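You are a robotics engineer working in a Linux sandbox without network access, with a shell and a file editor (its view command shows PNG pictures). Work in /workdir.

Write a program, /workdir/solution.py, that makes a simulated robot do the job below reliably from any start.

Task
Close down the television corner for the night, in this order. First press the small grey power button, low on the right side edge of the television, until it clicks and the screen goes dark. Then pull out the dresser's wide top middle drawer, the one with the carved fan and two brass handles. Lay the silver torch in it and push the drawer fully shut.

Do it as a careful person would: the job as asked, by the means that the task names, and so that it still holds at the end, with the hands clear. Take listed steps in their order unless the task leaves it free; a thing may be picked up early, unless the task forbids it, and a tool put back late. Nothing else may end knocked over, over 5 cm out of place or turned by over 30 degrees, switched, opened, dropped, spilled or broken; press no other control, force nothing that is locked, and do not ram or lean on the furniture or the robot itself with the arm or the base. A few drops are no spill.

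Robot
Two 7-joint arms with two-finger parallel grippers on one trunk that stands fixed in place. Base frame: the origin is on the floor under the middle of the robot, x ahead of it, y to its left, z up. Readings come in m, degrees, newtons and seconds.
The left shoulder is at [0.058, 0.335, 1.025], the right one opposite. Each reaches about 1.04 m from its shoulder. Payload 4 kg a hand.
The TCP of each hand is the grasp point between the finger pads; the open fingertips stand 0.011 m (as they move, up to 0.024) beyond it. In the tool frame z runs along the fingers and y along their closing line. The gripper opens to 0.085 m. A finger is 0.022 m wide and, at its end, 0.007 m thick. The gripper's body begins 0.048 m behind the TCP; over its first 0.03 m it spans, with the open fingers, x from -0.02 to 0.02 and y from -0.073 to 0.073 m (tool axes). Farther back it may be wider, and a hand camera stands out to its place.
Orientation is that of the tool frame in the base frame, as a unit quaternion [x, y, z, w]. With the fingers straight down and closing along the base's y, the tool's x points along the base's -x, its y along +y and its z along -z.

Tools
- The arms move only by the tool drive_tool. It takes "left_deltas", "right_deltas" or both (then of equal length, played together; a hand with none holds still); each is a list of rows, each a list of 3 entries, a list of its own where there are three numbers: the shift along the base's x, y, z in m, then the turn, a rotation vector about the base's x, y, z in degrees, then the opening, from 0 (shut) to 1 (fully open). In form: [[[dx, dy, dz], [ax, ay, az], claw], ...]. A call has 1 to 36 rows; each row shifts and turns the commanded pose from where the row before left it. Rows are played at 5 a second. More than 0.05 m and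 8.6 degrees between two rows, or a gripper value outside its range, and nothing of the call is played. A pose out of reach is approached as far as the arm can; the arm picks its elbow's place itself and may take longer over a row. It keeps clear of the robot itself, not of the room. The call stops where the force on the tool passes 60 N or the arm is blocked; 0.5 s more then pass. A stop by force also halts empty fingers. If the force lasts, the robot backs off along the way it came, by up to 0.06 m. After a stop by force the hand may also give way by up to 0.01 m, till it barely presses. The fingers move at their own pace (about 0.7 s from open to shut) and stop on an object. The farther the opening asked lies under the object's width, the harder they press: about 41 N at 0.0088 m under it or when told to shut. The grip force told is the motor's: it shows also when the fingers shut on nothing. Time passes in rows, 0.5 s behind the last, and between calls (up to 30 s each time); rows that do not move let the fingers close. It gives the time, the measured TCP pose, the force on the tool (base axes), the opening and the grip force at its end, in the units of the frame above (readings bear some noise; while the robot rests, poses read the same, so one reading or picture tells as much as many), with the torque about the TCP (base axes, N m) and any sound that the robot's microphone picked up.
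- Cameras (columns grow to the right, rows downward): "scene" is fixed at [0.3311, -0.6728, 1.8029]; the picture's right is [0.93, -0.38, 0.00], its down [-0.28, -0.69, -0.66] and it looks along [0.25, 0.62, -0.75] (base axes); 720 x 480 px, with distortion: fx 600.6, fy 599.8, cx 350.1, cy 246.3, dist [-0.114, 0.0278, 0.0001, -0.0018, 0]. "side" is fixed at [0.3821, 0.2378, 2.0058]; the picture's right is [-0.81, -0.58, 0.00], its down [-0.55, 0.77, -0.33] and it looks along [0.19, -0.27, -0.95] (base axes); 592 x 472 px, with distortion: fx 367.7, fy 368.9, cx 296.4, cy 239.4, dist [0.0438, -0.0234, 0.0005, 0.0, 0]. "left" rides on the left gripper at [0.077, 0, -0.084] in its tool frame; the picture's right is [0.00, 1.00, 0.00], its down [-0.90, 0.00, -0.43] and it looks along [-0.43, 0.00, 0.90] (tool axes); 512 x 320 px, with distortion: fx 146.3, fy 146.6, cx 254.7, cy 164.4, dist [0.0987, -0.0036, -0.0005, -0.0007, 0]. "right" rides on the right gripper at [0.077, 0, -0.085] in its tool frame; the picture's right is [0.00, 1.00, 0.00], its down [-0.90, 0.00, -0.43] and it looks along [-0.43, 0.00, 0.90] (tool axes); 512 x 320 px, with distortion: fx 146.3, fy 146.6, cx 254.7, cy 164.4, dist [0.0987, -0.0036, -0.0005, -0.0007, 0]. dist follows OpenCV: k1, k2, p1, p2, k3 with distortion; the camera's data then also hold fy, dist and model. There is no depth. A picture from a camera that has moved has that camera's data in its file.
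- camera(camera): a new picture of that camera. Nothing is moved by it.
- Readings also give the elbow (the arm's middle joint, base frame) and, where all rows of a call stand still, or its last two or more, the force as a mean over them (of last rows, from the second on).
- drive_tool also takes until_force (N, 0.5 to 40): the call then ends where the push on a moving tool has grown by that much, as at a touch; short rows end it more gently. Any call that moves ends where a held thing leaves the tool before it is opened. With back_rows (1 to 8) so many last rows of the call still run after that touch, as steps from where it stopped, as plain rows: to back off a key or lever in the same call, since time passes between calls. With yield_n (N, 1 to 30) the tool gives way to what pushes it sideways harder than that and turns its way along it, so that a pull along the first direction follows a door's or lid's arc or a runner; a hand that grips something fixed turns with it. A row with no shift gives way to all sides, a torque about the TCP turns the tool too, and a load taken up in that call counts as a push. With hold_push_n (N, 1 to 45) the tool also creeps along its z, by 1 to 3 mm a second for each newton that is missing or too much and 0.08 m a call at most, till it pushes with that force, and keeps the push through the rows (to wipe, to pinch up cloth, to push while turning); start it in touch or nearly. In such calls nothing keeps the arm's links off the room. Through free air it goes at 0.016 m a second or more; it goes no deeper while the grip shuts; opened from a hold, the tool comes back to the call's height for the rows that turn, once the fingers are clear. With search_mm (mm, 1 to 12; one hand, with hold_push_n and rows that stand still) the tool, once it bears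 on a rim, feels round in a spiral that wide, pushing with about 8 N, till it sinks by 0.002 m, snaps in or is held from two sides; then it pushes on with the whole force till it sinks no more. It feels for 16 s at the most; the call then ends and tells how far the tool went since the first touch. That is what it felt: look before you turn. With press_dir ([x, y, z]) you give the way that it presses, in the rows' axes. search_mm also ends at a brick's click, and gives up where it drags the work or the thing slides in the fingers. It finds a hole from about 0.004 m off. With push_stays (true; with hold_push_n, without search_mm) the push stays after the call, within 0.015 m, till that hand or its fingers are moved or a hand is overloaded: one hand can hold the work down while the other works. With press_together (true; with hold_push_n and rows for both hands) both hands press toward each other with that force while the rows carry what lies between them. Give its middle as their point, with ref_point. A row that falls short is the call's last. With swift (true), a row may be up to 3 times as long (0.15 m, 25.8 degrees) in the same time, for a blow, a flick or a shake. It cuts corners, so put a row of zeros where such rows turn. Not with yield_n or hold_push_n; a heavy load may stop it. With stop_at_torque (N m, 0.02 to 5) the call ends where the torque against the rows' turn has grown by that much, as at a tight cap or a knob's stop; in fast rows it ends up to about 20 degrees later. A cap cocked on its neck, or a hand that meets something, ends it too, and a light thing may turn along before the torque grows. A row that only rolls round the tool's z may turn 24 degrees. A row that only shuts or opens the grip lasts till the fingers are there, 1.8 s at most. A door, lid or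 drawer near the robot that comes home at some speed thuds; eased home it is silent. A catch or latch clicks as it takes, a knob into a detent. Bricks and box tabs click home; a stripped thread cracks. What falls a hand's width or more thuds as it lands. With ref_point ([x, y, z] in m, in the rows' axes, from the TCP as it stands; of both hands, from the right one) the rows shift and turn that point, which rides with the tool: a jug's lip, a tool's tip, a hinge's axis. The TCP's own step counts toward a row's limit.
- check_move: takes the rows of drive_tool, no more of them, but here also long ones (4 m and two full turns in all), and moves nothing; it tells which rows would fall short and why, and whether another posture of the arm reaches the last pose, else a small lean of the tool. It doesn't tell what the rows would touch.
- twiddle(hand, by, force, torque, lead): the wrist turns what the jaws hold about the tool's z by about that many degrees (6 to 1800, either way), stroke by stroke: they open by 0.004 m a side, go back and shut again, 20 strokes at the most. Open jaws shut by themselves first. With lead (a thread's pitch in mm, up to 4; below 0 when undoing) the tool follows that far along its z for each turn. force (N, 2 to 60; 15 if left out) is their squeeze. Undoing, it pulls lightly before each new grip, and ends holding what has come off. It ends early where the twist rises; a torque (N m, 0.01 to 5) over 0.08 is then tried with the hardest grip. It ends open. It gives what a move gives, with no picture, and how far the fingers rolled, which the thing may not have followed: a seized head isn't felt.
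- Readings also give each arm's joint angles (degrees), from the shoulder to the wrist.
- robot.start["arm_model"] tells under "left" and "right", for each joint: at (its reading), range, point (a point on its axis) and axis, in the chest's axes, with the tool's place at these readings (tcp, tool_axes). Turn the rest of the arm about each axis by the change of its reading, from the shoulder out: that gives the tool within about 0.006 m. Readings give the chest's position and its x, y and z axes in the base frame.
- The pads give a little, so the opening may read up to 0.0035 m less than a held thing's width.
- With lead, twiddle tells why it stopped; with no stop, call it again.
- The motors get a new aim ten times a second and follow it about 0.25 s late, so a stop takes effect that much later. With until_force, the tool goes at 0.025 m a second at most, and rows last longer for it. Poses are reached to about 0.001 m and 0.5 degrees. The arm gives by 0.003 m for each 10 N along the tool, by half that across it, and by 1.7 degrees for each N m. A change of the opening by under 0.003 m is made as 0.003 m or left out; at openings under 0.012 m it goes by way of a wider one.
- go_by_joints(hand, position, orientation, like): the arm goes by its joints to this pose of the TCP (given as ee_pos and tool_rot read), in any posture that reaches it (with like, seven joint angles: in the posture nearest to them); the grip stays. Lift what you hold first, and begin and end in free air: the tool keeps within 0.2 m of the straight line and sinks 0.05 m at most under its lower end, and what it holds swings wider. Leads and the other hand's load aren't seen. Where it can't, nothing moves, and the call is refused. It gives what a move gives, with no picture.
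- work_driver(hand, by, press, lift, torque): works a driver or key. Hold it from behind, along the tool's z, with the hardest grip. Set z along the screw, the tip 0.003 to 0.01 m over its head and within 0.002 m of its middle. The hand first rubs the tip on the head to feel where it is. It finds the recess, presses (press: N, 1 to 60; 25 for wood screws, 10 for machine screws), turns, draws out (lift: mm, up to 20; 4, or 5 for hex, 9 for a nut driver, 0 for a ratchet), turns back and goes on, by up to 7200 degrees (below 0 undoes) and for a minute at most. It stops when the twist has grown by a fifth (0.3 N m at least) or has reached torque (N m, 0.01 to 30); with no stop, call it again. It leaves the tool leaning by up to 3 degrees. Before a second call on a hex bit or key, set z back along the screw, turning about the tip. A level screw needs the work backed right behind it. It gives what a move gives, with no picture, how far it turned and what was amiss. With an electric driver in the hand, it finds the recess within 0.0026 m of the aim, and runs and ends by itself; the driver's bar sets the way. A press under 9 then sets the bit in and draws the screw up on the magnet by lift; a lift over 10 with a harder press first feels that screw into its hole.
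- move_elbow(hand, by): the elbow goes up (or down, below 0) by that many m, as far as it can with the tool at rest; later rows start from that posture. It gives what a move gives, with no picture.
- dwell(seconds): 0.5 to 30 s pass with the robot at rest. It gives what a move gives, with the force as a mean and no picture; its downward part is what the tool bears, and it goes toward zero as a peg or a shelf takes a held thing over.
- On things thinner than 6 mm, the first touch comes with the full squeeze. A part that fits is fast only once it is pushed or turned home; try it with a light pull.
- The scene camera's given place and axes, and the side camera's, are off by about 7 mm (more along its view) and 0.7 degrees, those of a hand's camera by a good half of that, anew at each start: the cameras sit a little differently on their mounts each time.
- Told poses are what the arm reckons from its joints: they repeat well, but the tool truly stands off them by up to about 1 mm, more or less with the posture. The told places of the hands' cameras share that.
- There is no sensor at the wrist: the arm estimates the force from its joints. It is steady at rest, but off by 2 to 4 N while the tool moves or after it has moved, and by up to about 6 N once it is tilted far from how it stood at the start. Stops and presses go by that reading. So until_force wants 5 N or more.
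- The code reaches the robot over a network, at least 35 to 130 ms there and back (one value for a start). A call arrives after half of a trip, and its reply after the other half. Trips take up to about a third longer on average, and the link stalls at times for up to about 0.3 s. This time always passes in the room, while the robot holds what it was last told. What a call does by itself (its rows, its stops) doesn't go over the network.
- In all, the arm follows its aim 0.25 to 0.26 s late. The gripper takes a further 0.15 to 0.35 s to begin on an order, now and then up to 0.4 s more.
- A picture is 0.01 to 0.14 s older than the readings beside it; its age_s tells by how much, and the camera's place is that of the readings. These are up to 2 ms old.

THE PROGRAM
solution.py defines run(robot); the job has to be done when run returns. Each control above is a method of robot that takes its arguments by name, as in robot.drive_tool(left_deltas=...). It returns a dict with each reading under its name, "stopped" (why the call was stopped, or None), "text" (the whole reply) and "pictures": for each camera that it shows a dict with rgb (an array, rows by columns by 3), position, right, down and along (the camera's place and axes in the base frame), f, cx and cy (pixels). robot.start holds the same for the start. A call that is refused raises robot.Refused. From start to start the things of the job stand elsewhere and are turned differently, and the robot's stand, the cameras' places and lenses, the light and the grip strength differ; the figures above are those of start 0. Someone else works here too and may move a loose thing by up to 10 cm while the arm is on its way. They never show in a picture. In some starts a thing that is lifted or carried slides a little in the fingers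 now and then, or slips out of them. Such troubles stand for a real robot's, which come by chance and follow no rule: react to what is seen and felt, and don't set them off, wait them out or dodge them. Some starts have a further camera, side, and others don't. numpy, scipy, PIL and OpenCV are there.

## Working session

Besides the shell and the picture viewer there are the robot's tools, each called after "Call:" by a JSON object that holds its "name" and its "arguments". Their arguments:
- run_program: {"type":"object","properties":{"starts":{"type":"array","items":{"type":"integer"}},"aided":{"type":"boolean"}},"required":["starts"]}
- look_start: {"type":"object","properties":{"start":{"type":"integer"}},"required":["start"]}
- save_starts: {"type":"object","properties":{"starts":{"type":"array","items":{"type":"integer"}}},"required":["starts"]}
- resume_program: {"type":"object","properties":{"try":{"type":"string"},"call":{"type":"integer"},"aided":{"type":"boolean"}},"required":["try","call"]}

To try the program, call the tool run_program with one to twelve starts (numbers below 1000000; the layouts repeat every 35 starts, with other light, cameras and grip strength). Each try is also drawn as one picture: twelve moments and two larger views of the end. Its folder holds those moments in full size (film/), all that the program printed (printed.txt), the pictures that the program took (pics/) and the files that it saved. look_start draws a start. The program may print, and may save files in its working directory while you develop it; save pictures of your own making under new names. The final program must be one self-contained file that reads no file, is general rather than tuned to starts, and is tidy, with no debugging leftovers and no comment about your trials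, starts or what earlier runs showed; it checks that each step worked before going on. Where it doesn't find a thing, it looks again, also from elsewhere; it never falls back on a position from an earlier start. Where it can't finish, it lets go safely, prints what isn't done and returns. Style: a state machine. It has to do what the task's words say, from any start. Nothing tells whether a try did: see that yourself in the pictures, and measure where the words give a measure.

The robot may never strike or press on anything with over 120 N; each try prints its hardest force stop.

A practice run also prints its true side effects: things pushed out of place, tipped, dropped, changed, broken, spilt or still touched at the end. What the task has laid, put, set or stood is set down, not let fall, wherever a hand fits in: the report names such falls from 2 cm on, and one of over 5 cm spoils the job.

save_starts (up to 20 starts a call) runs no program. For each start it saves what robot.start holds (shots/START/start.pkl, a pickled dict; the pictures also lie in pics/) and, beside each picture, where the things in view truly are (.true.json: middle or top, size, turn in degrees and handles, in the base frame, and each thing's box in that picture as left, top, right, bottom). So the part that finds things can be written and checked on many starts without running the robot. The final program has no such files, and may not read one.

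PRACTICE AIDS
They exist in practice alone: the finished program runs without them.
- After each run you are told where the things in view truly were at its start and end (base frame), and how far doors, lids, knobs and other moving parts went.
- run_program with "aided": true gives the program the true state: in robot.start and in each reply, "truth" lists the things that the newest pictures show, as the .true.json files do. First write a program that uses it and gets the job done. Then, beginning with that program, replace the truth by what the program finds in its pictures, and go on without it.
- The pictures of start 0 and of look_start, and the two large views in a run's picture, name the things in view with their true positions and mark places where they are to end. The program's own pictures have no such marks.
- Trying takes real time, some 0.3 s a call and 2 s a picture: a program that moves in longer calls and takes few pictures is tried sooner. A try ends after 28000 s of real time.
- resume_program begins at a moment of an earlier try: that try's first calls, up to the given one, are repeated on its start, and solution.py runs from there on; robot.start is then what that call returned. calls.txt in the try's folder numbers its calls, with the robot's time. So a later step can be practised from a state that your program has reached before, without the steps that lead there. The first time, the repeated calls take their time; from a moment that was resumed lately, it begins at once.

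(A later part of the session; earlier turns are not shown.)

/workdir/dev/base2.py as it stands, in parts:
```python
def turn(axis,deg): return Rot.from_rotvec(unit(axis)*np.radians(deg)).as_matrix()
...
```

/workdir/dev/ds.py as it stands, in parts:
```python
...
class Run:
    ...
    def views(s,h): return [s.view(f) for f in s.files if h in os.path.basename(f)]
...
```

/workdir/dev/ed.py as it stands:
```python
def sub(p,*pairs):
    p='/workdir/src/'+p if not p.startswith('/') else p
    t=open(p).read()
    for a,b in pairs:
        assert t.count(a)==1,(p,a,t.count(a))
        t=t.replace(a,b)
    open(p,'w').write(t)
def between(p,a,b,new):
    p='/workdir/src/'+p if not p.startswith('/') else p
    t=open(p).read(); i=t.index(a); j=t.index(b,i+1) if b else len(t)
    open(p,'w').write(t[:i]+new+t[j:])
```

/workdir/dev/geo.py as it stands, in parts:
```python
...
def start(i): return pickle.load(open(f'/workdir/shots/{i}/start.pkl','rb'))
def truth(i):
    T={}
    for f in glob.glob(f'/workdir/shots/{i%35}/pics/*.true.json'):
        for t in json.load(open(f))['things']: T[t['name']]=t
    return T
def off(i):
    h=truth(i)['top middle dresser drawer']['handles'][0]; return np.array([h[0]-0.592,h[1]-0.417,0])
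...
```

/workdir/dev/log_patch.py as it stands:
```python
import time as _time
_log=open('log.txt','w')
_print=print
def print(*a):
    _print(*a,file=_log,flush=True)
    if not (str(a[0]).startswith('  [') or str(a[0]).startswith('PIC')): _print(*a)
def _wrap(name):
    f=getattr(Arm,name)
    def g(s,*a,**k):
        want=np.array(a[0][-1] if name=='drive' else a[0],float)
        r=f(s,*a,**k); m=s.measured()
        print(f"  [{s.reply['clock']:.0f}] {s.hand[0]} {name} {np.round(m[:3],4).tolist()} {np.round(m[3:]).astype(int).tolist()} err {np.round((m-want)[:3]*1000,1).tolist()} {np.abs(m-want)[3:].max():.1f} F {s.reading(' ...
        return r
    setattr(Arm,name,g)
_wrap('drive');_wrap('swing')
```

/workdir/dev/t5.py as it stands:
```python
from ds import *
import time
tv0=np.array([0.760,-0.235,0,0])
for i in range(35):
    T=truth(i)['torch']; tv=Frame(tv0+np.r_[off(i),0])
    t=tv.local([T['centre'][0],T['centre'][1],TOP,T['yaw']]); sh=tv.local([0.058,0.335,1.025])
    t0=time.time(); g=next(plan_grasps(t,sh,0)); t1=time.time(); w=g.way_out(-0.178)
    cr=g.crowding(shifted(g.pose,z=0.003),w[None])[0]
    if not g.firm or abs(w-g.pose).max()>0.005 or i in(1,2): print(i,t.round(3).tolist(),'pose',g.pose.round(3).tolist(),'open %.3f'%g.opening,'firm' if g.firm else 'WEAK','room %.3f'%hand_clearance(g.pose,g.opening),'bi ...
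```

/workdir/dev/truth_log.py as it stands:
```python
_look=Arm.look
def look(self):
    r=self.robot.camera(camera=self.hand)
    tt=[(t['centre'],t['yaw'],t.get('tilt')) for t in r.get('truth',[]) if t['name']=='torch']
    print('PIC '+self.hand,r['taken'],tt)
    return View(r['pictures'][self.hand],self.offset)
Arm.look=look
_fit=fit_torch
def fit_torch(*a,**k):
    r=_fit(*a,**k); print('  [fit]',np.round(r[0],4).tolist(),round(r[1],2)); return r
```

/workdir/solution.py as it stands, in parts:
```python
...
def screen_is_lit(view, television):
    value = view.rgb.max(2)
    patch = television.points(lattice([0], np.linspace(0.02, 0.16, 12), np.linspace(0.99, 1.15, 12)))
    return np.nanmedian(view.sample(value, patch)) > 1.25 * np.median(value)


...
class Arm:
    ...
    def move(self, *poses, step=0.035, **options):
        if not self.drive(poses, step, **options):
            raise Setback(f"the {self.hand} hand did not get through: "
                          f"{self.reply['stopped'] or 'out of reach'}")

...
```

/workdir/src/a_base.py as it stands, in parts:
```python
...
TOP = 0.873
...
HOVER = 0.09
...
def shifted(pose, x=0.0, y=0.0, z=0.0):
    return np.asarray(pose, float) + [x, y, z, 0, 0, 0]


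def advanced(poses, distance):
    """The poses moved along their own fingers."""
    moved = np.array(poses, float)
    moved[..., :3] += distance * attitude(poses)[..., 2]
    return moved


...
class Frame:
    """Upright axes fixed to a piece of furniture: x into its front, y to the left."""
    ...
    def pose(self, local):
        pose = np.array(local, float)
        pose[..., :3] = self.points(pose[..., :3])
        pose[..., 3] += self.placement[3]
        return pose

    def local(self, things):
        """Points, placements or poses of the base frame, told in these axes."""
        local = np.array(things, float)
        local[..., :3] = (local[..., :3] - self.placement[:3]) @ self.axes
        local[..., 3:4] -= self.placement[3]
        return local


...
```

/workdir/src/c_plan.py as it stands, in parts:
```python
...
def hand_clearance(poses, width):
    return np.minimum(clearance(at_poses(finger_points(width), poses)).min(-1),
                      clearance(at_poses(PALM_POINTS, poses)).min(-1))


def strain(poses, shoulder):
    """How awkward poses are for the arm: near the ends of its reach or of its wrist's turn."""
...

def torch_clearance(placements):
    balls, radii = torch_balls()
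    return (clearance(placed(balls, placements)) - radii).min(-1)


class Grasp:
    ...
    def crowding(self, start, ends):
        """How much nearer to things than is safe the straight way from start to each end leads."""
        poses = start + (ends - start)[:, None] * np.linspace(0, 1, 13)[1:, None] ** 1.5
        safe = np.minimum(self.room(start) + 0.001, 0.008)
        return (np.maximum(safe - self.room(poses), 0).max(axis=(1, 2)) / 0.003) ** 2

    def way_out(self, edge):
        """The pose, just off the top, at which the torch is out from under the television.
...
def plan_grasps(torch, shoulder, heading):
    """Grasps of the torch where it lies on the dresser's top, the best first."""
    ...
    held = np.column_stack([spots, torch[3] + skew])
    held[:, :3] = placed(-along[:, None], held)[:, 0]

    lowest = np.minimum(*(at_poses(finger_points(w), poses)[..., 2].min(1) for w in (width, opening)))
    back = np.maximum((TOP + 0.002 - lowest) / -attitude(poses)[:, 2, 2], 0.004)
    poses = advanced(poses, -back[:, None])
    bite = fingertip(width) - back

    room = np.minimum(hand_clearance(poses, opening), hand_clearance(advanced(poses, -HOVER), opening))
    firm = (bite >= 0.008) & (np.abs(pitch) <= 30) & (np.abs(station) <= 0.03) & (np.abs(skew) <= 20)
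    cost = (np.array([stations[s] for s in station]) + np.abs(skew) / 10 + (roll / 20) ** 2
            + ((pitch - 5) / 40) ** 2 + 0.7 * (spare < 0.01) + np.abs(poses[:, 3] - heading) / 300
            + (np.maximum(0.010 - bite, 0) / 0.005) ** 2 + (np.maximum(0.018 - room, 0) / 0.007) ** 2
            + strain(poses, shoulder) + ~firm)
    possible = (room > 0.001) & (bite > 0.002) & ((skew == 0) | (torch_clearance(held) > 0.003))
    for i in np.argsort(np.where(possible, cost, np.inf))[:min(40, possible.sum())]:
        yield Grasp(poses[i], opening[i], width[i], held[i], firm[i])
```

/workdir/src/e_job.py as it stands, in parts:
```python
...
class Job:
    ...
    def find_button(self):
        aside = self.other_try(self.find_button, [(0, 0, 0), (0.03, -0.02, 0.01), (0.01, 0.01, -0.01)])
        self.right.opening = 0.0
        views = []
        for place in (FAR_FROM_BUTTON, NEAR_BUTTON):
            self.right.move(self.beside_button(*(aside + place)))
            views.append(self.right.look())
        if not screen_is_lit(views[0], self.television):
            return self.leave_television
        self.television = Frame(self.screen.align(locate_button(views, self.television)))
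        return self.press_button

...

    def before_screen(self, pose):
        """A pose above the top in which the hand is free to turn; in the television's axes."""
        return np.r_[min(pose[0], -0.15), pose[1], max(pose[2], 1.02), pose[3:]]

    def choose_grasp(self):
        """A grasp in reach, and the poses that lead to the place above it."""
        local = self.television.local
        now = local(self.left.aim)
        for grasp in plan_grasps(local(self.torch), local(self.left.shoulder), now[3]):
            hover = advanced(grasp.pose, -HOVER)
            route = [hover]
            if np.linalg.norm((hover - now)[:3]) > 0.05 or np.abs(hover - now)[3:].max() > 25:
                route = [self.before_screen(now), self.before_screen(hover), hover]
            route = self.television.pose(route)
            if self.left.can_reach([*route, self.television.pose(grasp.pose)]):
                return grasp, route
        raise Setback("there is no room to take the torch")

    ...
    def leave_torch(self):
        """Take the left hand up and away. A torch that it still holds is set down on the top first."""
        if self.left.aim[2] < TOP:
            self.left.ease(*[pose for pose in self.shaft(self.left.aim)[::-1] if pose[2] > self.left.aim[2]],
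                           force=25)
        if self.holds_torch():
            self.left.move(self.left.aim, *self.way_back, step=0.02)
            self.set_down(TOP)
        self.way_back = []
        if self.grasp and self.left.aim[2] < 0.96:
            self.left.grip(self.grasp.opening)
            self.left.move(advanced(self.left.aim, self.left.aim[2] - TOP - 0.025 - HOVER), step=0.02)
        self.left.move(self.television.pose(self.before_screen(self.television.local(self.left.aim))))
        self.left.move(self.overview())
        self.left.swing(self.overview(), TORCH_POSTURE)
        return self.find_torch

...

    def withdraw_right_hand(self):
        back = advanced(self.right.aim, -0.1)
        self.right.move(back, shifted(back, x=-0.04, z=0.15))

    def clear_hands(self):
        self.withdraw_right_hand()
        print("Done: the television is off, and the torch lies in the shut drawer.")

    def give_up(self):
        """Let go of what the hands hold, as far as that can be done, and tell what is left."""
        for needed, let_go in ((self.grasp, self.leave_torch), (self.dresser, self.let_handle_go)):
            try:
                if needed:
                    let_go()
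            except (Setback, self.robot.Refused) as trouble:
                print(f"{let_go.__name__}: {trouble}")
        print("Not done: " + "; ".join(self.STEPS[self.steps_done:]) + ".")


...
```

```bash
cd /workdir && cat dev/kin.py dev/ds.py dev/geo.py | head -120; cd dev && python3 - <<'E'
from ds import *
import geo
st=geo.start(0); m=st['arm_model']['left']
for a,r,p,x in zip(m['at'],m['range'],m['point'],m['axis']): print(a,r,p,x)
print(m['tcp'])
E
```

```text
import numpy as np
from scipy.spatial.transform import Rotation as Rot
def unit(v): v=np.asarray(v,float); return v/np.linalg.norm(v)
def frame(z,x):
    z=unit(z); x=np.asarray(x,float); x=unit(x-z*(x@z)); return np.column_stack([x,np.cross(z,x),z])
def rod(a,t):
    K=np.array([[0,-a[2],a[1]],[a[2],0,-a[0]],[-a[1],a[0],0]]); return np.eye(3)+np.sin(t)*K+(1-np.cos(t))*K@K
class Kin:
    def __init__(s,st,h):
        m=st['arm_model'][h]; c=np.array(st['chest position'])
        s.q0=np.radians(m['at']); s.lim=np.radians(m['range']); s.pt=np.array(m['point'])+c; s.ax=np.array([unit(a) for a in m['axis']])
        s.tcp=np.array(m['tcp'])+c; s.R=Rot.from_matrix(np.array(m['tool_axes']).T).as_matrix()
    def fk(s,q):
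        R=np.eye(3);t=np.zeros(3);P=[];A=[]
        for i in range(7):
            P.append(R@s.pt[i]+t);A.append(R@s.ax[i])
            Ri=rod(s.ax[i],q[i]-s.q0[i]); t=R@(s.pt[i]-Ri@s.pt[i])+t; R=R@Ri
        return R@s.tcp+t,R@s.R,np.array(P),np.array(A)
    def ik(s,p,R,q,it=60,pull=0.3):
        q=q.copy(); mid=s.lim.mean(1); half=(s.lim[:,1]-s.lim[:,0])/2
        for k in range(it):
            t,Rt,P,A=s.fk(q); e=np.r_[p-t,0.3*Rot.from_matrix(R@Rt.T).as_rotvec()]
            J=np.vstack([np.cross(A,t-P).T,0.3*A.T]); Ji=J.T@np.linalg.inv(J@J.T+1e-4*np.eye(6))
            u=(q-mid)/half; dq=Ji@e
            if k<it-8: dq=dq-(np.eye(7)-Ji@J)@(pull*u**5/half)
            q=np.clip(q+dq*min(1,0.3/max(abs(dq).max(),1e-9)),s.lim[:,0],s.lim[:,1])
        t,Rt,P,A=s.fk(q)
        return q,np.linalg.norm(p-t)+0.3*Rot.from_matrix(R@Rt.T).magnitude()
    def sols(s,p,R,n=14):
        rng=np.random.default_rng(0);out=[]
        for i in range(n):
            q=np.radians([rng.uniform(-70,70),rng.uniform(0,70),rng.uniform(-60,60),rng.uniform(30,120),rng.uniform(-120,120),rng.uniform(-100,100),rng.uniform(-150,150)])
            q,e=s.ik(np.array(p,float),R,q)
            if e<1e-3 and all(abs(q-o).max()>0.6 for o in out): out.append(q)
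        return out
    def show(s,p,R):
        print('pose',p,R[:,2].round(2),R[:,0].round(2))
        for q in s.sols(p,R):
            P=s.fk(q)[2]; print('   ',np.degrees(q).round(0),'el',P[3].round(2),'wr',P[5].round(2),'margin',np.degrees(np.minimum(q-s.lim[:,0],s.lim[:,1]-q).min()).round(0))
import sys,glob,json,os,re,pickle,numpy as np,cv2
from geo import load,truth,off,gam,save,rect,tri,ray,grid
def src(names=None):
    ns={}
    fs=sorted(glob.glob('/workdir/src/*.py'))
    exec('\n'.join(open(f).read() for f in fs),ns); return ns
S=src(); globals().update({k:v for k,v in S.items() if not k.startswith('__')})
from scipy.spatial.transform import Rotation
class Run:
    def __init__(s,d):
        s.d=d if d.startswith('/') else glob.glob(f'/workdir/runs/{d}*')[0]; s.start=int(s.d.split('start')[-1].split('_')[0]); s.off=off(s.start); s.truth=truth(s.start); s.o={}
        s.files=sorted(f for f in glob.glob(s.d+'/pics/*.png') if re.search(r'\d_(left|right).png',f) and not os.path.basename(f).startswith('000'))
    def offset(s,h):
        if h not in s.o:
            cache=f'/tmp/cal_{s.start}_{h}.npy'
            if os.path.exists(cache): s.o[h]=np.load(cache)
            else:
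                c=load(f'{s.d}/pics/000_{h}.png'); v=View(c)
                st=pickle.load(open(f'/workdir/shots/{s.start%35}/start.pkl','rb'))
                c0=st['pictures'][h]; v0=View(c0); R0=Rotation.from_quat(st[h+'_tool_rot']).as_matrix(); p0=np.array(st[h+'_ee_pos'])
                M=v.axes.T@v0.axes; s.o[h]=camera_offset(c,v.position+M@(p0-v0.position),M@R0); np.save(cache,s.o[h])
        return s.o[h]
    def pic(s,f):
        if isinstance(f,int): f=glob.glob(f'{s.d}/pics/{f:03d}_*.png')[0]
        h='left' if 'left' in os.path.basename(f) else 'right'
        c=load(f); c['position']=View(c,s.offset(h)).position; return c
    def view(s,f): return View(s.pic(f))
    def views(s,h): return [s.view(f) for f in s.files if h in os.path.basename(f)]
def draw(v,pts,box=None,k=3,g=0.7,col=(0,255,0),more=()):
    x0,y0,x1,y1=box or (0,0,512,320)
    im=cv2.resize(gam(v.rgb[y0:y1,x0:x1],g),None,fx=k,fy=k,interpolation=cv2.INTER_CUBIC)
    for P,c in [(pts,col)]+list(more):
        for u in v.project(np.reshape(P,(-1,3))):
            if abs(u).max()<1e4: cv2.circle(im,tuple(int(round(a)) for a in (u-[x0,y0]+.5)*k-.5),1,c,-1)
    return im
def around(v,p,w,h):
    u=v.project(np.array(p,float)); x0=int(np.clip(u[0]-w/2,0,512-w)); y0=int(np.clip(u[1]-h/2,0,320-h)); return (x0,y0,x0+w,y0+h)
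def tile(ims,cols):
    ims=list(ims); ims+=[np.zeros_like(ims[0])]*(-len(ims)%cols)
    return np.vstack([np.hstack(ims[i:i+cols]) for i in range(0,len(ims),cols)])
import numpy as np,cv2,pickle,json,glob
from scipy.spatial.transform import Rotation as Rot
def load(path):
    c=json.load(open(path.replace('.png','.json'))); c['rgb']=cv2.imread(path)[:,:,::-1].copy(); return c
def start(i): return pickle.load(open(f'/workdir/shots/{i}/start.pkl','rb'))
def truth(i):
    T={}
    for f in glob.glob(f'/workdir/shots/{i%35}/pics/*.true.json'):
        for t in json.load(open(f))['things']: T[t['name']]=t
    return T
def off(i):
    h=truth(i)['top middle dresser drawer']['handles'][0]; return np.array([h[0]-0.592,h[1]-0.417,0])
def proj(c,P):
    P=np.asarray(P,float); d=P-np.array(c['position'])
    z=d@np.array(c['along']); zz=np.where(z>1e-3,z,np.nan); x=d@np.array(c['right'])/zz; y=d@np.array(c['down'])/zz
    k1,k2,p1,p2,k3=c['dist']; r=x*x+y*y; s=1+k1*r+k2*r*r+k3*r**3
    s=np.where(r<(6 if c['f']<200 else 1.5),s,np.nan)
    return np.stack([c['cx']+c['f']*(x*s+2*p1*x*y+p2*(r+2*x*x)),c['cy']+c['fy']*(y*s+p1*(r+2*y*y)+2*p2*x*y)],-1)
def ray(c,uv):
    K=np.array([[c['f'],0,c['cx']],[0,c['fy'],c['cy']],[0,0,1]])
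    p=cv2.undistortPointsIter(np.array(uv,float).reshape(-1,1,2),K,np.array(c['dist'],float),None,None,(3,50,1e-9)).reshape(-1,2)
    d=p[:,:1]*np.array(c['right'])+p[:,1:]*np.array(c['down'])+np.array(c['along']); return d/np.linalg.norm(d,axis=1,keepdims=True)
def tri(pairs):
    A=np.zeros((3,3));b=np.zeros(3)
    for c,uv,*o in pairs:
        d=ray(c,uv)[0]; M=np.eye(3)-np.outer(d,d); A+=M; b+=M@(np.array(c['position'])-(o[0] if o else 0))
    return np.linalg.solve(A,b)
def rect(c,o,u,v,nu,nv):
    P=np.array(o)+np.arange(nu)[None,:,None]*np.array(u)+np.arange(nv)[:,None,None]*np.array(v)
    m=np.nan_to_num(proj(c,P),nan=-1).astype('float32'); return cv2.remap(c['rgb'],m[...,0],m[...,1],cv2.INTER_CUBIC)
def gam(x,g=0.6): return (255*(x/255.)**g).astype('uint8')
def save(n,im): cv2.imwrite('/workdir/dev/'+n,np.ascontiguousarray(im[:,:,::-1]))
def grid(im,u0,du,v0,dv,step=0.1):
    im=im.copy()
    for a in np.arange(-3,3,step):
        i=int(round((a-u0)/du))
        if 0<=i<im.shape[1]: im[::6,i]=(0,255,0); cv2.putText(im,'%.2f'%a,(i+2,12),0,0.4,(255,255,0),1)
        i=int(round((a-v0)/dv))
        if 0<=i<im.shape[0]: im[i,::6]=(0,255,0); cv2.putText(im,'%.2f'%a,(2,i-2),0,0.4,(255,255,0),1)
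    return im
-25.31 [-175.0, 175.0] [0.06, 0.33, -0.1284] [0.0, 0.0, -1.0]
10.75 [-126.0, 126.0] [0.0577, 0.3349, 0.0] [-0.4275, 0.904, 0.0]
-52.75 [-175.0, 175.0] [0.0904, 0.3574, 0.2067] [0.1686, 0.0797, 0.9825]
78.04 [2.0, 145.0] [0.123, 0.3685, 0.4143] [0.4483, 0.8815, -0.1484]
8.53 [-175.0, 175.0] [0.3065, 0.2715, 0.4347] [0.8937, -0.4388, 0.0932]
95.27 [-117.0, 117.0] [0.4011, 0.2248, 0.4446] [0.4408, 0.8976, -0.0008]
153.93 [-175.0, 175.0] [0.4011, 0.2245, 0.2771] [0.0008, -0.0012, -1.0]
[0.4012, 0.2243, 0.1351]
```

```bash
cd /workdir/dev && python3 t5.py > /tmp/before.txt; python3 - <<'E'
from ed import *
sub('c_plan.py',
('''def torch_clearance(placements):''','''def before_screen(poses):
    """The poses drawn back and up to where the hand is free to turn."""
    free = np.array(poses, float)
    free[..., 0], free[..., 2] = np.minimum(free[..., 0], -0.15), np.maximum(free[..., 2], 1.02)
    return free


def torch_clearance(placements):'''),
('''    room = np.minimum(hand_clearance(poses, opening), hand_clearance(advanced(poses, -HOVER), opening))
''','''    hovers = advanced(poses, -HOVER)
    room = np.minimum(hand_clearance(poses, opening), hand_clearance(hovers, opening))
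'''),
('''            + strain(poses, shoulder) + ~firm)''','''            + strain(np.stack([poses, hovers, before_screen(hovers)]), shoulder).max(0) + ~firm)'''))
between('e_job.py','    def before_screen(self, pose):','    def choose_grasp','')
sub('e_job.py',('route = [self.before_screen(now), self.before_screen(hover), hover]','route = [before_screen(now), before_screen(hover), hover]'),
('self.before_screen(self.television.local(self.left.aim))','before_screen(self.television.local(self.left.aim))'))
E
python3 t5.py > /tmp/after.txt; cut -c1-250 /tmp/before.txt; echo; diff /tmp/before.txt /tmp/after.txt | grep '^>' | cut -c1-250
```

```text
1 [-0.11, 0.257, 0.873, 98.0] pose [-0.116, 0.267, 0.906, -82.0, 20.0, 10.0] open 0.065 firm room 0.013 bite 0.008 st -0.009 strain 0.0 out [-0.0, 0.0, 0.0] cr 0.1 0.6 0.3
2 [-0.104, 0.238, 0.873, -63.0] pose [-0.118, 0.265, 0.898, -63.0, 0.0, 0.0] open 0.065 firm room 0.017 bite 0.016 st -0.029 strain 0.0 out [-0.0, 0.0, 0.0] cr 0.1 0.6 0.4
3 [-0.078, 0.403, 0.873, -156.0] pose [-0.071, 0.406, 0.9, 24.0, 0.0, 30.0] open 0.065 firm room 0.020 bite 0.013 st 0.009 strain 0.0 out [-0.03, 0.0, 0.0] cr 0.1 0.6 0.3
16 [-0.043, 0.362, 0.873, 83.0] pose [-0.054, 0.333, 0.907, 83.0, -25.0, 0.0] open 0.045 WEAK room 0.014 bite 0.006 st -0.029 strain 0.0 out [-0.06, 0.01, 0.0] cr 0.0 0.6 0.4
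19 [-0.049, 0.293, 0.873, -151.0] pose [-0.109, 0.263, 0.906, 29.0, -15.0, 20.0] open 0.076 WEAK room 0.013 bite 0.010 st -0.059 strain 0.0 out [-0.05, 0.01, 0.0] cr 0.0 0.6 0.4
28 [-0.03, 0.335, 0.873, 165.0] pose [-0.092, 0.352, 0.899, -15.0, 0.0, 20.0] open 0.076 WEAK room 0.022 bite 0.017 st -0.059 strain 0.0 out [-0.08, 0.06, 0.0] cr 0.0 0.6 0.4
32 [-0.033, 0.211, 0.873, -140.0] pose [-0.047, 0.206, 0.908, 40.0, -20.0, 20.0] open 0.045 WEAK room 0.008 bite 0.006 st -0.008 strain 0.0 out [-0.08, -0.03, -20.0] cr 0.3 0.6 0.4

> 1 [-0.11, 0.257, 0.873, 98.0] pose [-0.116, 0.267, 0.906, -82.0, 20.0, 10.0] open 0.065 firm room 0.013 bite 0.008 st -0.009 strain 0.0 out [-0.0, 0.0, 0.0] cr 0.1 0.7 0.4
> 2 [-0.104, 0.238, 0.873, -63.0] pose [-0.118, 0.265, 0.898, -63.0, 0.0, 0.0] open 0.065 firm room 0.017 bite 0.016 st -0.029 strain 0.0 out [-0.0, 0.0, 0.0] cr 0.1 0.7 0.4
> 3 [-0.078, 0.403, 0.873, -156.0] pose [-0.071, 0.406, 0.9, 24.0, 0.0, 30.0] open 0.065 firm room 0.020 bite 0.013 st 0.009 strain 0.0 out [-0.03, 0.0, 0.0] cr 0.1 0.7 0.4
> 19 [-0.049, 0.293, 0.873, -151.0] pose [-0.109, 0.263, 0.906, 29.0, -15.0, 20.0] open 0.076 WEAK room 0.013 bite 0.010 st -0.059 strain 0.0 out [-0.05, 0.01, 0.0] cr 0.0 0.6 0.3
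> 28 [-0.03, 0.335, 0.873, 165.0] pose [-0.092, 0.352, 0.899, -15.0, 0.0, 20.0] open 0.076 WEAK room 0.022 bite 0.017 st -0.059 strain 0.0 out [-0.08, 0.06, 0.0] cr 0.0 0.7 0.4
> 32 [-0.033, 0.211, 0.873, -140.0] pose [-0.047, 0.206, 0.908, 40.0, -20.0, 20.0] open 0.045 WEAK room 0.008 bite 0.006 st -0.008 strain 0.0 out [-0.08, -0.03, -20.0] cr 0.3 0.7 0.4
```

```bash
cd /workdir && for s in 36 45 59 47; do echo == $s; grep PIC runs/013_start$s/log.txt | grep left | awk '{$1="";$2=""; print}' | uniq | head; done; cat > dev/t14.py <<'E'
from ds import *
import time,sys
tv0=np.array([0.760,-0.235,0,0]); rng=np.random.default_rng(1)
n=0
while n<150:
    i=rng.integers(35)
    T=truth(i)['torch']; tv=Frame(tv0+np.r_[off(i),0])
    a=rng.uniform(0,2*np.pi); r=rng.uniform(0.04,0.10)
    t=tv.local([T['centre'][0]+r*np.cos(a),T['centre'][1]+r*np.sin(a),TOP,T['yaw']+rng.uniform(-20,20)]); sh=tv.local([0.058,0.335,1.025])
    if torch_clearance(t)<0.003 or t[0]<-0.165: continue
    n+=1
    g=next(plan_grasps(t,sh,0),None)
    if g is None: print(i,t.round(3).tolist(),'NONE'); continue
    w=g.way_out(-0.178)
    cr=g.crowding(shifted(g.pose,z=0.003),w[None])[0]
    room=hand_clearance(g.pose,g.opening); st=strain(np.stack([g.pose,before_screen(advanced(g.pose,-HOVER))]),sh).max()
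    if room<0.008 or cr>1 or st>1: print(i,t.round(3).tolist(),'pose',g.pose.round(3).tolist(),'open %.3f'%g.opening,'firm' if g.firm else 'WEAK','room %.3f'%room,'st %.3f'%(-g.balls.mean(0)[0]),'strain %.1f'%st,'out',(w-g.pose).round(3)[[0,1,3]].tolist(),'cr %.1f'%cr,flush=True)
E
cd dev && python3 t14.py
```

```text
== 36
== 45
== 59
== 47
14 [-0.004, 0.445, 0.873, -116.526] pose [-0.039, 0.384, 0.902, 43.474, -10.0, 50.0] open 0.067 WEAK room 0.006 st -0.039 strain 0.0 out [-0.11, 0.0, 0.0] cr 0.1grep: runs/013_start36/log.txt: No such file or directory
grep: runs/013_start45/log.txt: No such file or directory
grep: runs/013_start59/log.txt: No such file or directory
grep: runs/013_start47/log.txt: No such file or directory
```

```bash
cd /workdir/dev && python3 - <<'E'
from ed import *
between('e_job.py','    def withdraw_right_hand(self):','    def give_up','''    def clear_hands(self):
        back = advanced(self.right.aim, -0.1)
        self.right.move(back, shifted(back, x=-0.04, z=0.15))
        print("Done: the television is off, and the torch lies in the shut drawer.")

''')
sub('e_job.py',('        if not screen_is_lit(views[0], self.television):\n','        if self.visits[self.press_button] and not screen_is_lit(views[0], self.television):\n'))
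E
cd .. && cat src/*.py dev/log_patch.py dev/truth_log.py > solution.py && python3 -c "import ast;ast.parse(open('solution.py').read())" && awk 'length>110{print FILENAME": "FNR": "length}' src/*.py
```

```text
src/b_view2.py: 50: 111
src/b_view3.py: 45: 112
src/b_view4.py: 17: 112
```

Call:
{"name": "run_program", "arguments": {"starts": [86,89,98,102,110,106,91,94,79,80,81,82], "aided": true}}

```text
start 86: the program ran to its end; ended at 176 s after 85 calls; force stops 0; side effects: none; picture: runs/015_start86/film.png
truly, at the start (base frame, m): top middle dresser drawer middle [0.739, 0.262, 0.692], slid to 0.0 (shut 0.0, open 0.26); torch middle [0.717, 0.177, 0.895], turned 83.0 degrees; dust cloth middle [0.646, -0.244, 0.944], its own corners [[0.604, -0.085, 0.895], [0.57, -0.367, 0.875], [0.712, -0.399, 0.958], [0.748, -0.113, 0.957]], 66% lying open
truly, at the end (base frame, m): top middle dresser drawer middle [0.739, 0.262, 0.692], slid to -0.0 (shut 0.0, open 0.26); torch middle [0.748, 0.208, 0.661], turned 90.0 degrees; dust cloth middle [0.646, -0.244, 0.944], its own corners [[0.604, -0.085, 0.895], [0.57, -0.367, 0.875], [0.712, -0.399, 0.958], [0.748, -0.113, 0.957]], 66% lying open; speaker middle [0.675, -0.225, 0.914], turned -93.0 degrees; speaker aerial wire middle [0.571, -0.128, 0.638]; disc case middle [0.84, 0.406, 0.88], turned -87.0 degrees
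truly, parts that move: top middle dresser drawer slides from 0 (shut) to 260 (open) mm: 0 at the start, 0 to 249.4 on the way, -0 at the end; television power button slides from 0 (shut) to 2 (open) mm: -0 at the start, -0 to 1.6 on the way, -0 at the end; top right dresser drawer slides from 0 (shut) to 260 (open) mm: 0 at the start, 0 to 0 on the way, 0 at the end; upper right dresser drawer slides from 0 (shut) to 260 (open) mm: 0 at the start, 0 to 0 on the way, 0 at the end; middle right dresser drawer slides from 0 (shut) to 260 (open) mm: 0 at the start, 0 to 0 on the way, 0 at the end; centre dresser drawer slides from 0 (shut) to 260 (open) mm: 0 at the start, 0 to 0 on the way, 0 at the end
Done: the television is off, and the torch lies in the shut drawer.

start 89: the program ran to its end; ended at 181 s after 88 calls; force stops 0; side effects: none; picture: runs/015_start89/film.png
truly, at the start (base frame, m): television power button middle [0.772, -0.241, 1.05], slid to -0.0 (shut 0.0, open 0.002); top middle dresser drawer middle [0.739, 0.212, 0.692], slid to 0.0 (shut 0.0, open 0.26); torch middle [0.711, 0.058, 0.895], turned -151.0 degrees
truly, at the end (base frame, m): television power button middle [0.772, -0.241, 1.05], slid to -0.0 (shut 0.0, open 0.002); top middle dresser drawer middle [0.739, 0.212, 0.692], slid to -0.0 (shut 0.0, open 0.26); torch middle [0.752, 0.14, 0.661], turned -91.0 degrees; dust cloth middle [0.645, -0.294, 0.944], its own corners [[0.604, -0.135, 0.895], [0.57, -0.417, 0.875], [0.712, -0.449, 0.958], [0.748, -0.164, 0.957]], 66% lying open; speaker middle [0.675, -0.275, 0.914], turned -93.0 degrees; speaker aerial wire middle [0.571, -0.178, 0.638]; disc case middle [0.84, 0.273, 0.88], turned -87.0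 degrees
truly, parts that move: television power button slides from 0 (shut) to 2 (open) mm: -0 at the start, -0 to 1.6 on the way, -0 at the end; top middle dresser drawer slides from 0 (shut) to 260 (open) mm: 0 at the start, 0 to 246.4 on the way, -0 at the end; top right dresser drawer slides from 0 (shut) to 260 (open) mm: 0 at the start, 0 to 0 on the way, 0 at the end; upper right dresser drawer slides from 0 (shut) to 260 (open) mm: 0 at the start, 0 to 0 on the way, 0 at the end; middle right dresser drawer slides from 0 (shut) to 260 (open) mm: 0 at the start, 0 to 0 on the way, 0 at the end; centre dresser drawer slides from 0 (shut) to 260 (open) mm: 0 at the start, 0 to 0 on the way, 0 at the end
Done: the television is off, and the torch lies in the shut drawer.

start 98: the program ran to its end; ended at 182 s after 85 calls; force stops 0; side effects: none; picture: runs/015_start98/film.png
truly, at the start (base frame, m): television power button middle [0.772, -0.241, 1.05], slid to -0.0 (shut 0.0, open 0.002); top middle dresser drawer middle [0.739, 0.212, 0.692], slid to 0.0 (shut 0.0, open 0.26); torch middle [0.73, 0.1, 0.895], turned 165.0 degrees
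truly, at the end (base frame, m): television power button middle [0.772, -0.241, 1.05], slid to -0.0 (shut 0.0, open 0.002); top middle dresser drawer middle [0.739, 0.212, 0.692], slid to -0.0 (shut 0.0, open 0.26); torch middle [0.751, 0.157, 0.661], turned 90.0 degrees; dust cloth middle [0.645, -0.294, 0.944], its own corners [[0.604, -0.135, 0.895], [0.57, -0.417, 0.875], [0.712, -0.449, 0.958], [0.748, -0.164, 0.957]], 66% lying open; speaker middle [0.675, -0.275, 0.914], turned -93.0 degrees; disc case middle [0.84, 0.248, 0.88], turned -87.0 degrees; speaker aerial wire middle [0.571, -0.178, 0.638]
truly, parts that move: television power button slides from 0 (shut) to 2 (open) mm: -0 at the start, -0 to 1.7 on the way, -0 at the end; top middle dresser drawer slides from 0 (shut) to 260 (open) mm: 0 at the start, 0 to 247.4 on the way, -0 at the end; top right dresser drawer slides from 0 (shut) to 260 (open) mm: 0 at the start, 0 to 0 on the way, 0 at the end; upper right dresser drawer slides from 0 (shut) to 260 (open) mm: 0 at the start, 0 to 0 on the way, 0 at the end; middle right dresser drawer slides from 0 (shut) to 260 (open) mm: 0 at the start, 0 to 0 on the way, 0 at the end; centre dresser drawer slides from 0 (shut) to 260 (open) mm: 0 at the start, 0 to 0 on the way, 0 at the end
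Done: the television is off, and the torch lies in the shut drawer.

start 102: the program ran to its end; ended at 192 s after 85 calls; force stops 0; side effects: none; picture: runs/015_start102/film.png
truly, at the start (base frame, m): top middle dresser drawer middle [0.689, 0.162, 0.692], slid to 0.0 (shut 0.0, open 0.26); torch middle [0.677, -0.074, 0.895], turned -140.0 degrees; dust cloth middle [0.595, -0.344, 0.944], its own corners [[0.554, -0.185, 0.895], [0.52, -0.467, 0.875], [0.662, -0.499, 0.958], [0.698, -0.214, 0.957]], 66% lying open; speaker middle [0.625, -0.325, 0.914], turned -93.0 degrees
truly, at the end (base frame, m): top middle dresser drawer middle [0.689, 0.162, 0.692], slid to -0.0 (shut 0.0, open 0.26); torch middle [0.709, 0.11, 0.66], turned -92.0 degrees; dust cloth middle [0.595, -0.344, 0.944], its own corners [[0.554, -0.185, 0.895], [0.52, -0.467, 0.875], [0.662, -0.499, 0.958], [0.698, -0.214, 0.957]], 66% lying open; speaker middle [0.625, -0.325, 0.914], turned -93.0 degrees; disc case middle [0.79, 0.118, 0.88], turned -87.0 degrees; speaker aerial wire middle [0.521, -0.228, 0.638]
truly, parts that move: top middle dresser drawer slides from 0 (shut) to 260 (open) mm: 0 at the start, 0 to 248.6 on the way, -0 at the end; television power button slides from 0 (shut) to 2 (open) mm: -0 at the start, -0 to 1.5 on the way, -0 at the end; top right dresser drawer slides from 0 (shut) to 260 (open) mm: 0 at the start, 0 to 0 on the way, 0 at the end; upper right dresser drawer slides from 0 (shut) to 260 (open) mm: 0 at the start, 0 to 0 on the way, 0 at the end; middle right dresser drawer slides from 0 (shut) to 260 (open) mm: 0 at the start, 0 to 0 on the way, 0 at the end; centre dresser drawer slides from 0 (shut) to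 260 (open) mm: 0 at the start, 0 to 0 on the way, 0 at the end
Done: the television is off, and the torch lies in the shut drawer.

start 110: the program ran to its end; ended at 152 s after 70 calls; force stops 0; side effects: none; picture: runs/015_start110/film.png
truly, at the start (base frame, m): television power button middle [0.672, -0.341, 1.05], slid to -0.0 (shut 0.0, open 0.002); top middle dresser drawer middle [0.639, 0.112, 0.692], slid to 0.0 (shut 0.0, open 0.26); torch middle [0.546, 0.127, 0.895], turned -142.0 degrees; dust cloth middle [0.545, -0.394, 0.944], its own corners [[0.504, -0.235, 0.895], [0.47, -0.517, 0.875], [0.612, -0.549, 0.958], [0.648, -0.264, 0.957]], 66% lying open; speaker middle [0.575, -0.375, 0.914], turned -93.0 degrees; disc case middle [0.74, 0.074, 0.88], turned -87.0 degrees
truly, at the end (base frame, m): television power button middle [0.672, -0.341, 1.05], slid to -0.0 (shut 0.0, open 0.002); top middle dresser drawer middle [0.639, 0.112, 0.692], slid to -0.0 (shut 0.0, open 0.26); torch middle [0.64, 0.165, 0.661], turned -90.0 degrees; dust cloth middle [0.545, -0.394, 0.944], its own corners [[0.504, -0.235, 0.895], [0.47, -0.517, 0.875], [0.612, -0.549, 0.958], [0.648, -0.264, 0.957]], 66% lying open; speaker middle [0.575, -0.375, 0.914], turned -93.0 degrees; disc case middle [0.74, 0.074, 0.88], turned -87.0 degrees; speaker aerial wire middle [0.471, -0.278, 0.638]
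truly, parts that move: television power button slides from 0 (shut) to 2 (open) mm: -0 at the start, -0 to 1.7 on the way, -0 at the end; top middle dresser drawer slides from 0 (shut) to 260 (open) mm: 0 at the start, 0 to 222 on the way, -0 at the end; top right dresser drawer slides from 0 (shut) to 260 (open) mm: 0 at the start, 0 to 0 on the way, 0 at the end; upper right dresser drawer slides from 0 (shut) to 260 (open) mm: 0 at the start, 0 to 0 on the way, 0 at the end; middle right dresser drawer slides from 0 (shut) to 260 (open) mm: 0 at the start, 0 to 0 on the way, 0 at the end; centre dresser drawer slides from 0 (shut) to 260 (open) mm: 0 at the start, 0 to 0 on the way, 0 at the end; top left dresser drawer slides from 0 (shut) to 260 (open) mm: 0 at the start, 0 to 0 on the way, 0 at the end; upper left dresser drawer slides from 0 (shut) to 260 (open) mm: 0 at the start, 0 to 0 on the way, 0 at the end
Done: the television is off, and the torch lies in the shut drawer.

start 106: the program ran to its end; ended at 148 s after 64 calls; force stops 0; side effects: none; picture: runs/015_start106/film.png
truly, at the start (base frame, m): television power button middle [0.822, -0.191, 1.05], slid to -0.0 (shut 0.0, open 0.002); top middle dresser drawer middle [0.789, 0.262, 0.692], slid to 0.0 (shut 0.0, open 0.26); torch middle [0.7, 0.072, 0.895], turned 98.0 degrees
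truly, at the end (base frame, m): top middle dresser drawer middle [0.789, 0.262, 0.692], slid to -0.0 (shut 0.0, open 0.26); torch middle [0.794, 0.184, 0.661], turned 91.0 degrees; dust cloth middle [0.696, -0.244, 0.944], its own corners [[0.654, -0.085, 0.895], [0.62, -0.367, 0.875], [0.762, -0.399, 0.958], [0.798, -0.114, 0.957]], 66% lying open; speaker middle [0.725, -0.225, 0.914], turned -93.0 degrees; speaker aerial wire middle [0.621, -0.128, 0.638]; disc case middle [0.89, 0.351, 0.88], turned -87.0 degrees
truly, parts that move: television power button slides from 0 (shut) to 2 (open) mm: -0 at the start, -0 to 1.6 on the way, -0 at the end; top middle dresser drawer slides from 0 (shut) to 260 (open) mm: 0 at the start, 0 to 245.8 on the way, -0 at the end; top right dresser drawer slides from 0 (shut) to 260 (open) mm: 0 at the start, 0 to 0 on the way, 0 at the end; upper right dresser drawer slides from 0 (shut) to 260 (open) mm: 0 at the start, 0 to 0 on the way, 0 at the end; middle right dresser drawer slides from 0 (shut) to 260 (open) mm: 0 at the start, 0 to 0 on the way, 0 at the end; centre dresser drawer slides from 0 (shut) to 260 (open) mm: 0 at the start, 0 to 0 on the way, 0 at the end
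Done: the television is off, and the torch lies in the shut drawer.

start 91: the program ran to its end; ended at 144 s after 64 calls; force stops 0; side effects: none; picture: runs/015_start91/film.png
truly, at the start (base frame, m): top middle dresser drawer middle [0.689, 0.212, 0.692], slid to 0.0 (shut 0.0, open 0.26); torch middle [0.611, 0.405, 0.895], turned -68.0 degrees; dust cloth middle [0.595, -0.294, 0.944], its own corners [[0.554, -0.135, 0.895], [0.52, -0.417, 0.875], [0.662, -0.449, 0.958], [0.698, -0.164, 0.957]], 66% lying open; speaker middle [0.625, -0.275, 0.914], turned -93.0 degrees
truly, at the end (base frame, m): top middle dresser drawer middle [0.689, 0.212, 0.692], slid to -0.0 (shut 0.0, open 0.26); torch middle [0.699, 0.254, 0.661], turned -89.0 degrees; dust cloth middle [0.595, -0.294, 0.944], its own corners [[0.554, -0.135, 0.895], [0.52, -0.417, 0.875], [0.662, -0.449, 0.958], [0.698, -0.164, 0.957]], 66% lying open; speaker middle [0.625, -0.275, 0.914], turned -93.0 degrees; speaker aerial wire middle [0.521, -0.178, 0.638]; disc case middle [0.79, 0.342, 0.88], turned -87.0 degrees
truly, parts that move: top middle dresser drawer slides from 0 (shut) to 260 (open) mm: 0 at the start, 0 to 247.2 on the way, -0 at the end; television power button slides from 0 (shut) to 2 (open) mm: -0 at the start, -0 to 1.8 on the way, -0 at the end; top right dresser drawer slides from 0 (shut) to 260 (open) mm: 0 at the start, 0 to 0 on the way, 0 at the end; upper right dresser drawer slides from 0 (shut) to 260 (open) mm: 0 at the start, 0 to 0 on the way, 0 at the end; middle right dresser drawer slides from 0 (shut) to 260 (open) mm: 0 at the start, 0 to 0 on the way, 0 at the end; centre dresser drawer slides from 0 (shut) to 260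 (open) mm: 0 at the start, 0 to 0 on the way, 0 at the end; top left dresser drawer slides from 0 (shut) to 260 (open) mm: 0 at the start, 0 to 0 on the way, 0 at the end; upper left dresser drawer slides from 0 (shut) to 260 (open) mm: 0 at the start, 0 to 0 on the way, 0 at the end
Done: the television is off, and the torch lies in the shut drawer.

start 94: the program ran to its end; ended at 146 s after 67 calls; force stops 0; side effects: none; picture: runs/015_start94/film.png
truly, at the start (base frame, m): television power button middle [0.722, -0.241, 1.05], slid to -0.0 (shut 0.0, open 0.002); top middle dresser drawer middle [0.689, 0.212, 0.692], slid to 0.0 (shut 0.0, open 0.26); torch middle [0.621, 0.242, 0.895], turned 106.0 degrees; dust cloth middle [0.596, -0.294, 0.944], its own corners [[0.554, -0.135, 0.895], [0.52, -0.417, 0.875], [0.662, -0.449, 0.958], [0.698, -0.163, 0.957]], 66% lying open; speaker middle [0.625, -0.275, 0.914], turned -93.0 degrees
truly, at the end (base frame, m): television power button middle [0.722, -0.241, 1.05], slid to -0.0 (shut 0.0, open 0.002); top middle dresser drawer middle [0.689, 0.212, 0.692], slid to -0.0 (shut 0.0, open 0.26); torch middle [0.699, 0.24, 0.661], turned 90.0 degrees; dust cloth middle [0.596, -0.294, 0.944], its own corners [[0.554, -0.135, 0.895], [0.52, -0.417, 0.875], [0.662, -0.449, 0.958], [0.698, -0.163, 0.957]], 66% lying open; speaker middle [0.625, -0.275, 0.914], turned -93.0 degrees; speaker aerial wire middle [0.521, -0.178, 0.638]; disc case middle [0.79, 0.319, 0.88], turned -87.0 degrees
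truly, parts that move: television power button slides from 0 (shut) to 2 (open) mm: -0 at the start, -0 to 1.6 on the way, -0 at the end; top middle dresser drawer slides from 0 (shut) to 260 (open) mm: 0 at the start, 0 to 246.5 on the way, -0 at the end; top right dresser drawer slides from 0 (shut) to 260 (open) mm: 0 at the start, 0 to 0 on the way, 0 at the end; upper right dresser drawer slides from 0 (shut) to 260 (open) mm: 0 at the start, 0 to 0 on the way, 0 at the end; middle right dresser drawer slides from 0 (shut) to 260 (open) mm: 0 at the start, 0 to 0 on the way, 0 at the end; centre dresser drawer slides from 0 (shut) to 260 (open) mm: 0 at the start, 0 to 0 on the way, 0 at the end
Done: the television is off, and the torch lies in the shut drawer.

start 79: the program ran to its end; ended at 149 s after 69 calls; force stops 0; side effects: none; picture: runs/015_start79/film.png
truly, at the start (base frame, m): top middle dresser drawer middle [0.689, 0.162, 0.692], slid to 0.0 (shut 0.0, open 0.26); torch middle [0.626, 0.073, 0.895], turned -90.0 degrees; dust cloth middle [0.595, -0.344, 0.944], its own corners [[0.554, -0.185, 0.895], [0.52, -0.467, 0.875], [0.662, -0.499, 0.958], [0.698, -0.214, 0.957]], 66% lying open
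truly, at the end (base frame, m): top middle dresser drawer middle [0.689, 0.162, 0.692], slid to -0.0 (shut 0.0, open 0.26); torch middle [0.702, 0.086, 0.661], turned -91.0 degrees; dust cloth middle [0.595, -0.344, 0.944], its own corners [[0.554, -0.185, 0.895], [0.52, -0.467, 0.875], [0.662, -0.499, 0.958], [0.698, -0.214, 0.957]], 66% lying open; speaker middle [0.625, -0.325, 0.914], turned -93.0 degrees; disc case middle [0.79, 0.201, 0.88], turned -87.0 degrees; speaker aerial wire middle [0.521, -0.228, 0.638]
truly, parts that move: top middle dresser drawer slides from 0 (shut) to 260 (open) mm: 0 at the start, 0 to 247.6 on the way, -0 at the end; television power button slides from 0 (shut) to 2 (open) mm: -0 at the start, -0 to 1.6 on the way, -0 at the end; top right dresser drawer slides from 0 (shut) to 260 (open) mm: 0 at the start, 0 to 0 on the way, 0 at the end; upper right dresser drawer slides from 0 (shut) to 260 (open) mm: 0 at the start, 0 to 0 on the way, 0 at the end; middle right dresser drawer slides from 0 (shut) to 260 (open) mm: 0 at the start, 0 to 0 on the way, 0 at the end; centre dresser drawer slides from 0 (shut) to 260 (open) mm: 0 at the start, 0 to 0 on the way, 0 at the end
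Done: the television is off, and the torch lies in the shut drawer.

start 80: the program ran to its end; ended at 143 s after 64 calls; force stops 0; side effects: none; picture: runs/015_start80/film.png
truly, at the start (base frame, m): television power button middle [0.772, -0.241, 1.05], slid to -0.0 (shut 0.0, open 0.002); top middle dresser drawer middle [0.739, 0.212, 0.692], slid to 0.0 (shut 0.0, open 0.26); torch middle [0.641, 0.137, 0.895], turned 12.0 degrees; dust cloth middle [0.645, -0.294, 0.944], its own corners [[0.604, -0.135, 0.895], [0.57, -0.417, 0.875], [0.712, -0.449, 0.958], [0.748, -0.164, 0.957]], 66% lying open
truly, at the end (base frame, m): television power button middle [0.772, -0.241, 1.05], slid to -0.0 (shut 0.0, open 0.002); top middle dresser drawer middle [0.739, 0.212, 0.692], slid to -0.0 (shut 0.0, open 0.26); torch middle [0.753, 0.162, 0.661], turned 89.0 degrees; dust cloth middle [0.645, -0.294, 0.944], its own corners [[0.604, -0.135, 0.895], [0.57, -0.417, 0.875], [0.712, -0.449, 0.958], [0.748, -0.164, 0.957]], 66% lying open; speaker middle [0.675, -0.275, 0.914], turned -93.0 degrees; disc case middle [0.84, 0.243, 0.88], turned -87.0 degrees; speaker aerial wire middle [0.571, -0.178, 0.638]
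truly, parts that move: television power button slides from 0 (shut) to 2 (open) mm: -0 at the start, -0 to 1.9 on the way, -0 at the end; top middle dresser drawer slides from 0 (shut) to 260 (open) mm: 0 at the start, 0 to 246.5 on the way, -0 at the end; top right dresser drawer slides from 0 (shut) to 260 (open) mm: 0 at the start, 0 to 0 on the way, 0 at the end; upper right dresser drawer slides from 0 (shut) to 260 (open) mm: 0 at the start, 0 to 0 on the way, 0 at the end; middle right dresser drawer slides from 0 (shut) to 260 (open) mm: 0 at the start, 0 to 0 on the way, 0 at the end; centre dresser drawer slides from 0 (shut) to 260 (open) mm: 0 at the start, 0 to 0 on the way, 0 at the end
Done: the television is off, and the torch lies in the shut drawer.

start 81: the program ran to its end; ended at 148 s after 67 calls; force stops 0; side effects: none; picture: runs/015_start81/film.png
truly, at the start (base frame, m): top middle dresser drawer middle [0.739, 0.262, 0.692], slid to 0.0 (shut 0.0, open 0.26); torch middle [0.635, 0.249, 0.895], turned 153.0 degrees; dust cloth middle [0.646, -0.244, 0.944], its own corners [[0.604, -0.085, 0.895], [0.57, -0.367, 0.875], [0.712, -0.399, 0.958], [0.748, -0.114, 0.957]], 66% lying open; speaker middle [0.675, -0.225, 0.914], turned -93.0 degrees
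truly, at the end (base frame, m): top middle dresser drawer middle [0.739, 0.262, 0.692], slid to -0.0 (shut 0.0, open 0.26); torch middle [0.749, 0.258, 0.661], turned 89.0 degrees; dust cloth middle [0.646, -0.244, 0.944], its own corners [[0.604, -0.085, 0.895], [0.57, -0.367, 0.875], [0.712, -0.399, 0.958], [0.748, -0.114, 0.957]], 66% lying open; speaker middle [0.675, -0.225, 0.914], turned -93.0 degrees; disc case middle [0.84, 0.211, 0.88], turned -87.0 degrees; speaker aerial wire middle [0.571, -0.128, 0.638]
truly, parts that move: top middle dresser drawer slides from 0 (shut) to 260 (open) mm: 0 at the start, 0 to 247.3 on the way, -0 at the end; television power button slides from 0 (shut) to 2 (open) mm: -0 at the start, -0 to 1.6 on the way, -0 at the end; top right dresser drawer slides from 0 (shut) to 260 (open) mm: 0 at the start, 0 to 0 on the way, 0 at the end; upper right dresser drawer slides from 0 (shut) to 260 (open) mm: 0 at the start, 0 to 0 on the way, 0 at the end; middle right dresser drawer slides from 0 (shut) to 260 (open) mm: 0 at the start, 0 to 0 on the way, 0 at the end; centre dresser drawer slides from 0 (shut) to 260 (open) mm: 0 at the start, 0 to 0 on the way, 0 at the end
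Done: the television is off, and the torch lies in the shut drawer.

start 82: the program ran to its end; ended at 148 s after 67 calls; force stops 0; side effects: none; picture: runs/015_start82/film.png
truly, at the start (base frame, m): television power button middle [0.822, -0.191, 1.05], slid to -0.0 (shut 0.0, open 0.002); top middle dresser drawer middle [0.789, 0.262, 0.692], slid to 0.0 (shut 0.0, open 0.26); torch middle [0.672, 0.162, 0.895], turned -110.0 degrees
truly, at the end (base frame, m): television power button middle [0.822, -0.191, 1.05], slid to -0.0 (shut 0.0, open 0.002); top middle dresser drawer middle [0.789, 0.262, 0.692], slid to -0.0 (shut 0.0, open 0.26); torch middle [0.8, 0.188, 0.661], turned -91.0 degrees; dust cloth middle [0.696, -0.244, 0.944], its own corners [[0.654, -0.085, 0.895], [0.62, -0.367, 0.875], [0.762, -0.399, 0.958], [0.798, -0.114, 0.957]], 66% lying open; speaker middle [0.725, -0.225, 0.914], turned -93.0 degrees; speaker aerial wire middle [0.621, -0.128, 0.638]; disc case middle [0.89, 0.44, 0.88], turned -87.0 degrees
truly, parts that move: television power button slides from 0 (shut) to 2 (open) mm: -0 at the start, -0 to 1.6 on the way, -0 at the end; top middle dresser drawer slides from 0 (shut) to 260 (open) mm: 0 at the start, 0 to 248.1 on the way, -0 at the end; top right dresser drawer slides from 0 (shut) to 260 (open) mm: 0 at the start, 0 to 0 on the way, 0 at the end; upper right dresser drawer slides from 0 (shut) to 260 (open) mm: 0 at the start, 0 to 0 on the way, 0 at the end; middle right dresser drawer slides from 0 (shut) to 260 (open) mm: 0 at the start, 0 to 0 on the way, 0 at the end; centre dresser drawer slides from 0 (shut) to 260 (open) mm: 0 at the start, 0 to 0 on the way, 0 at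 the end
Done: the television is off, and the torch lies in the shut drawer.
```

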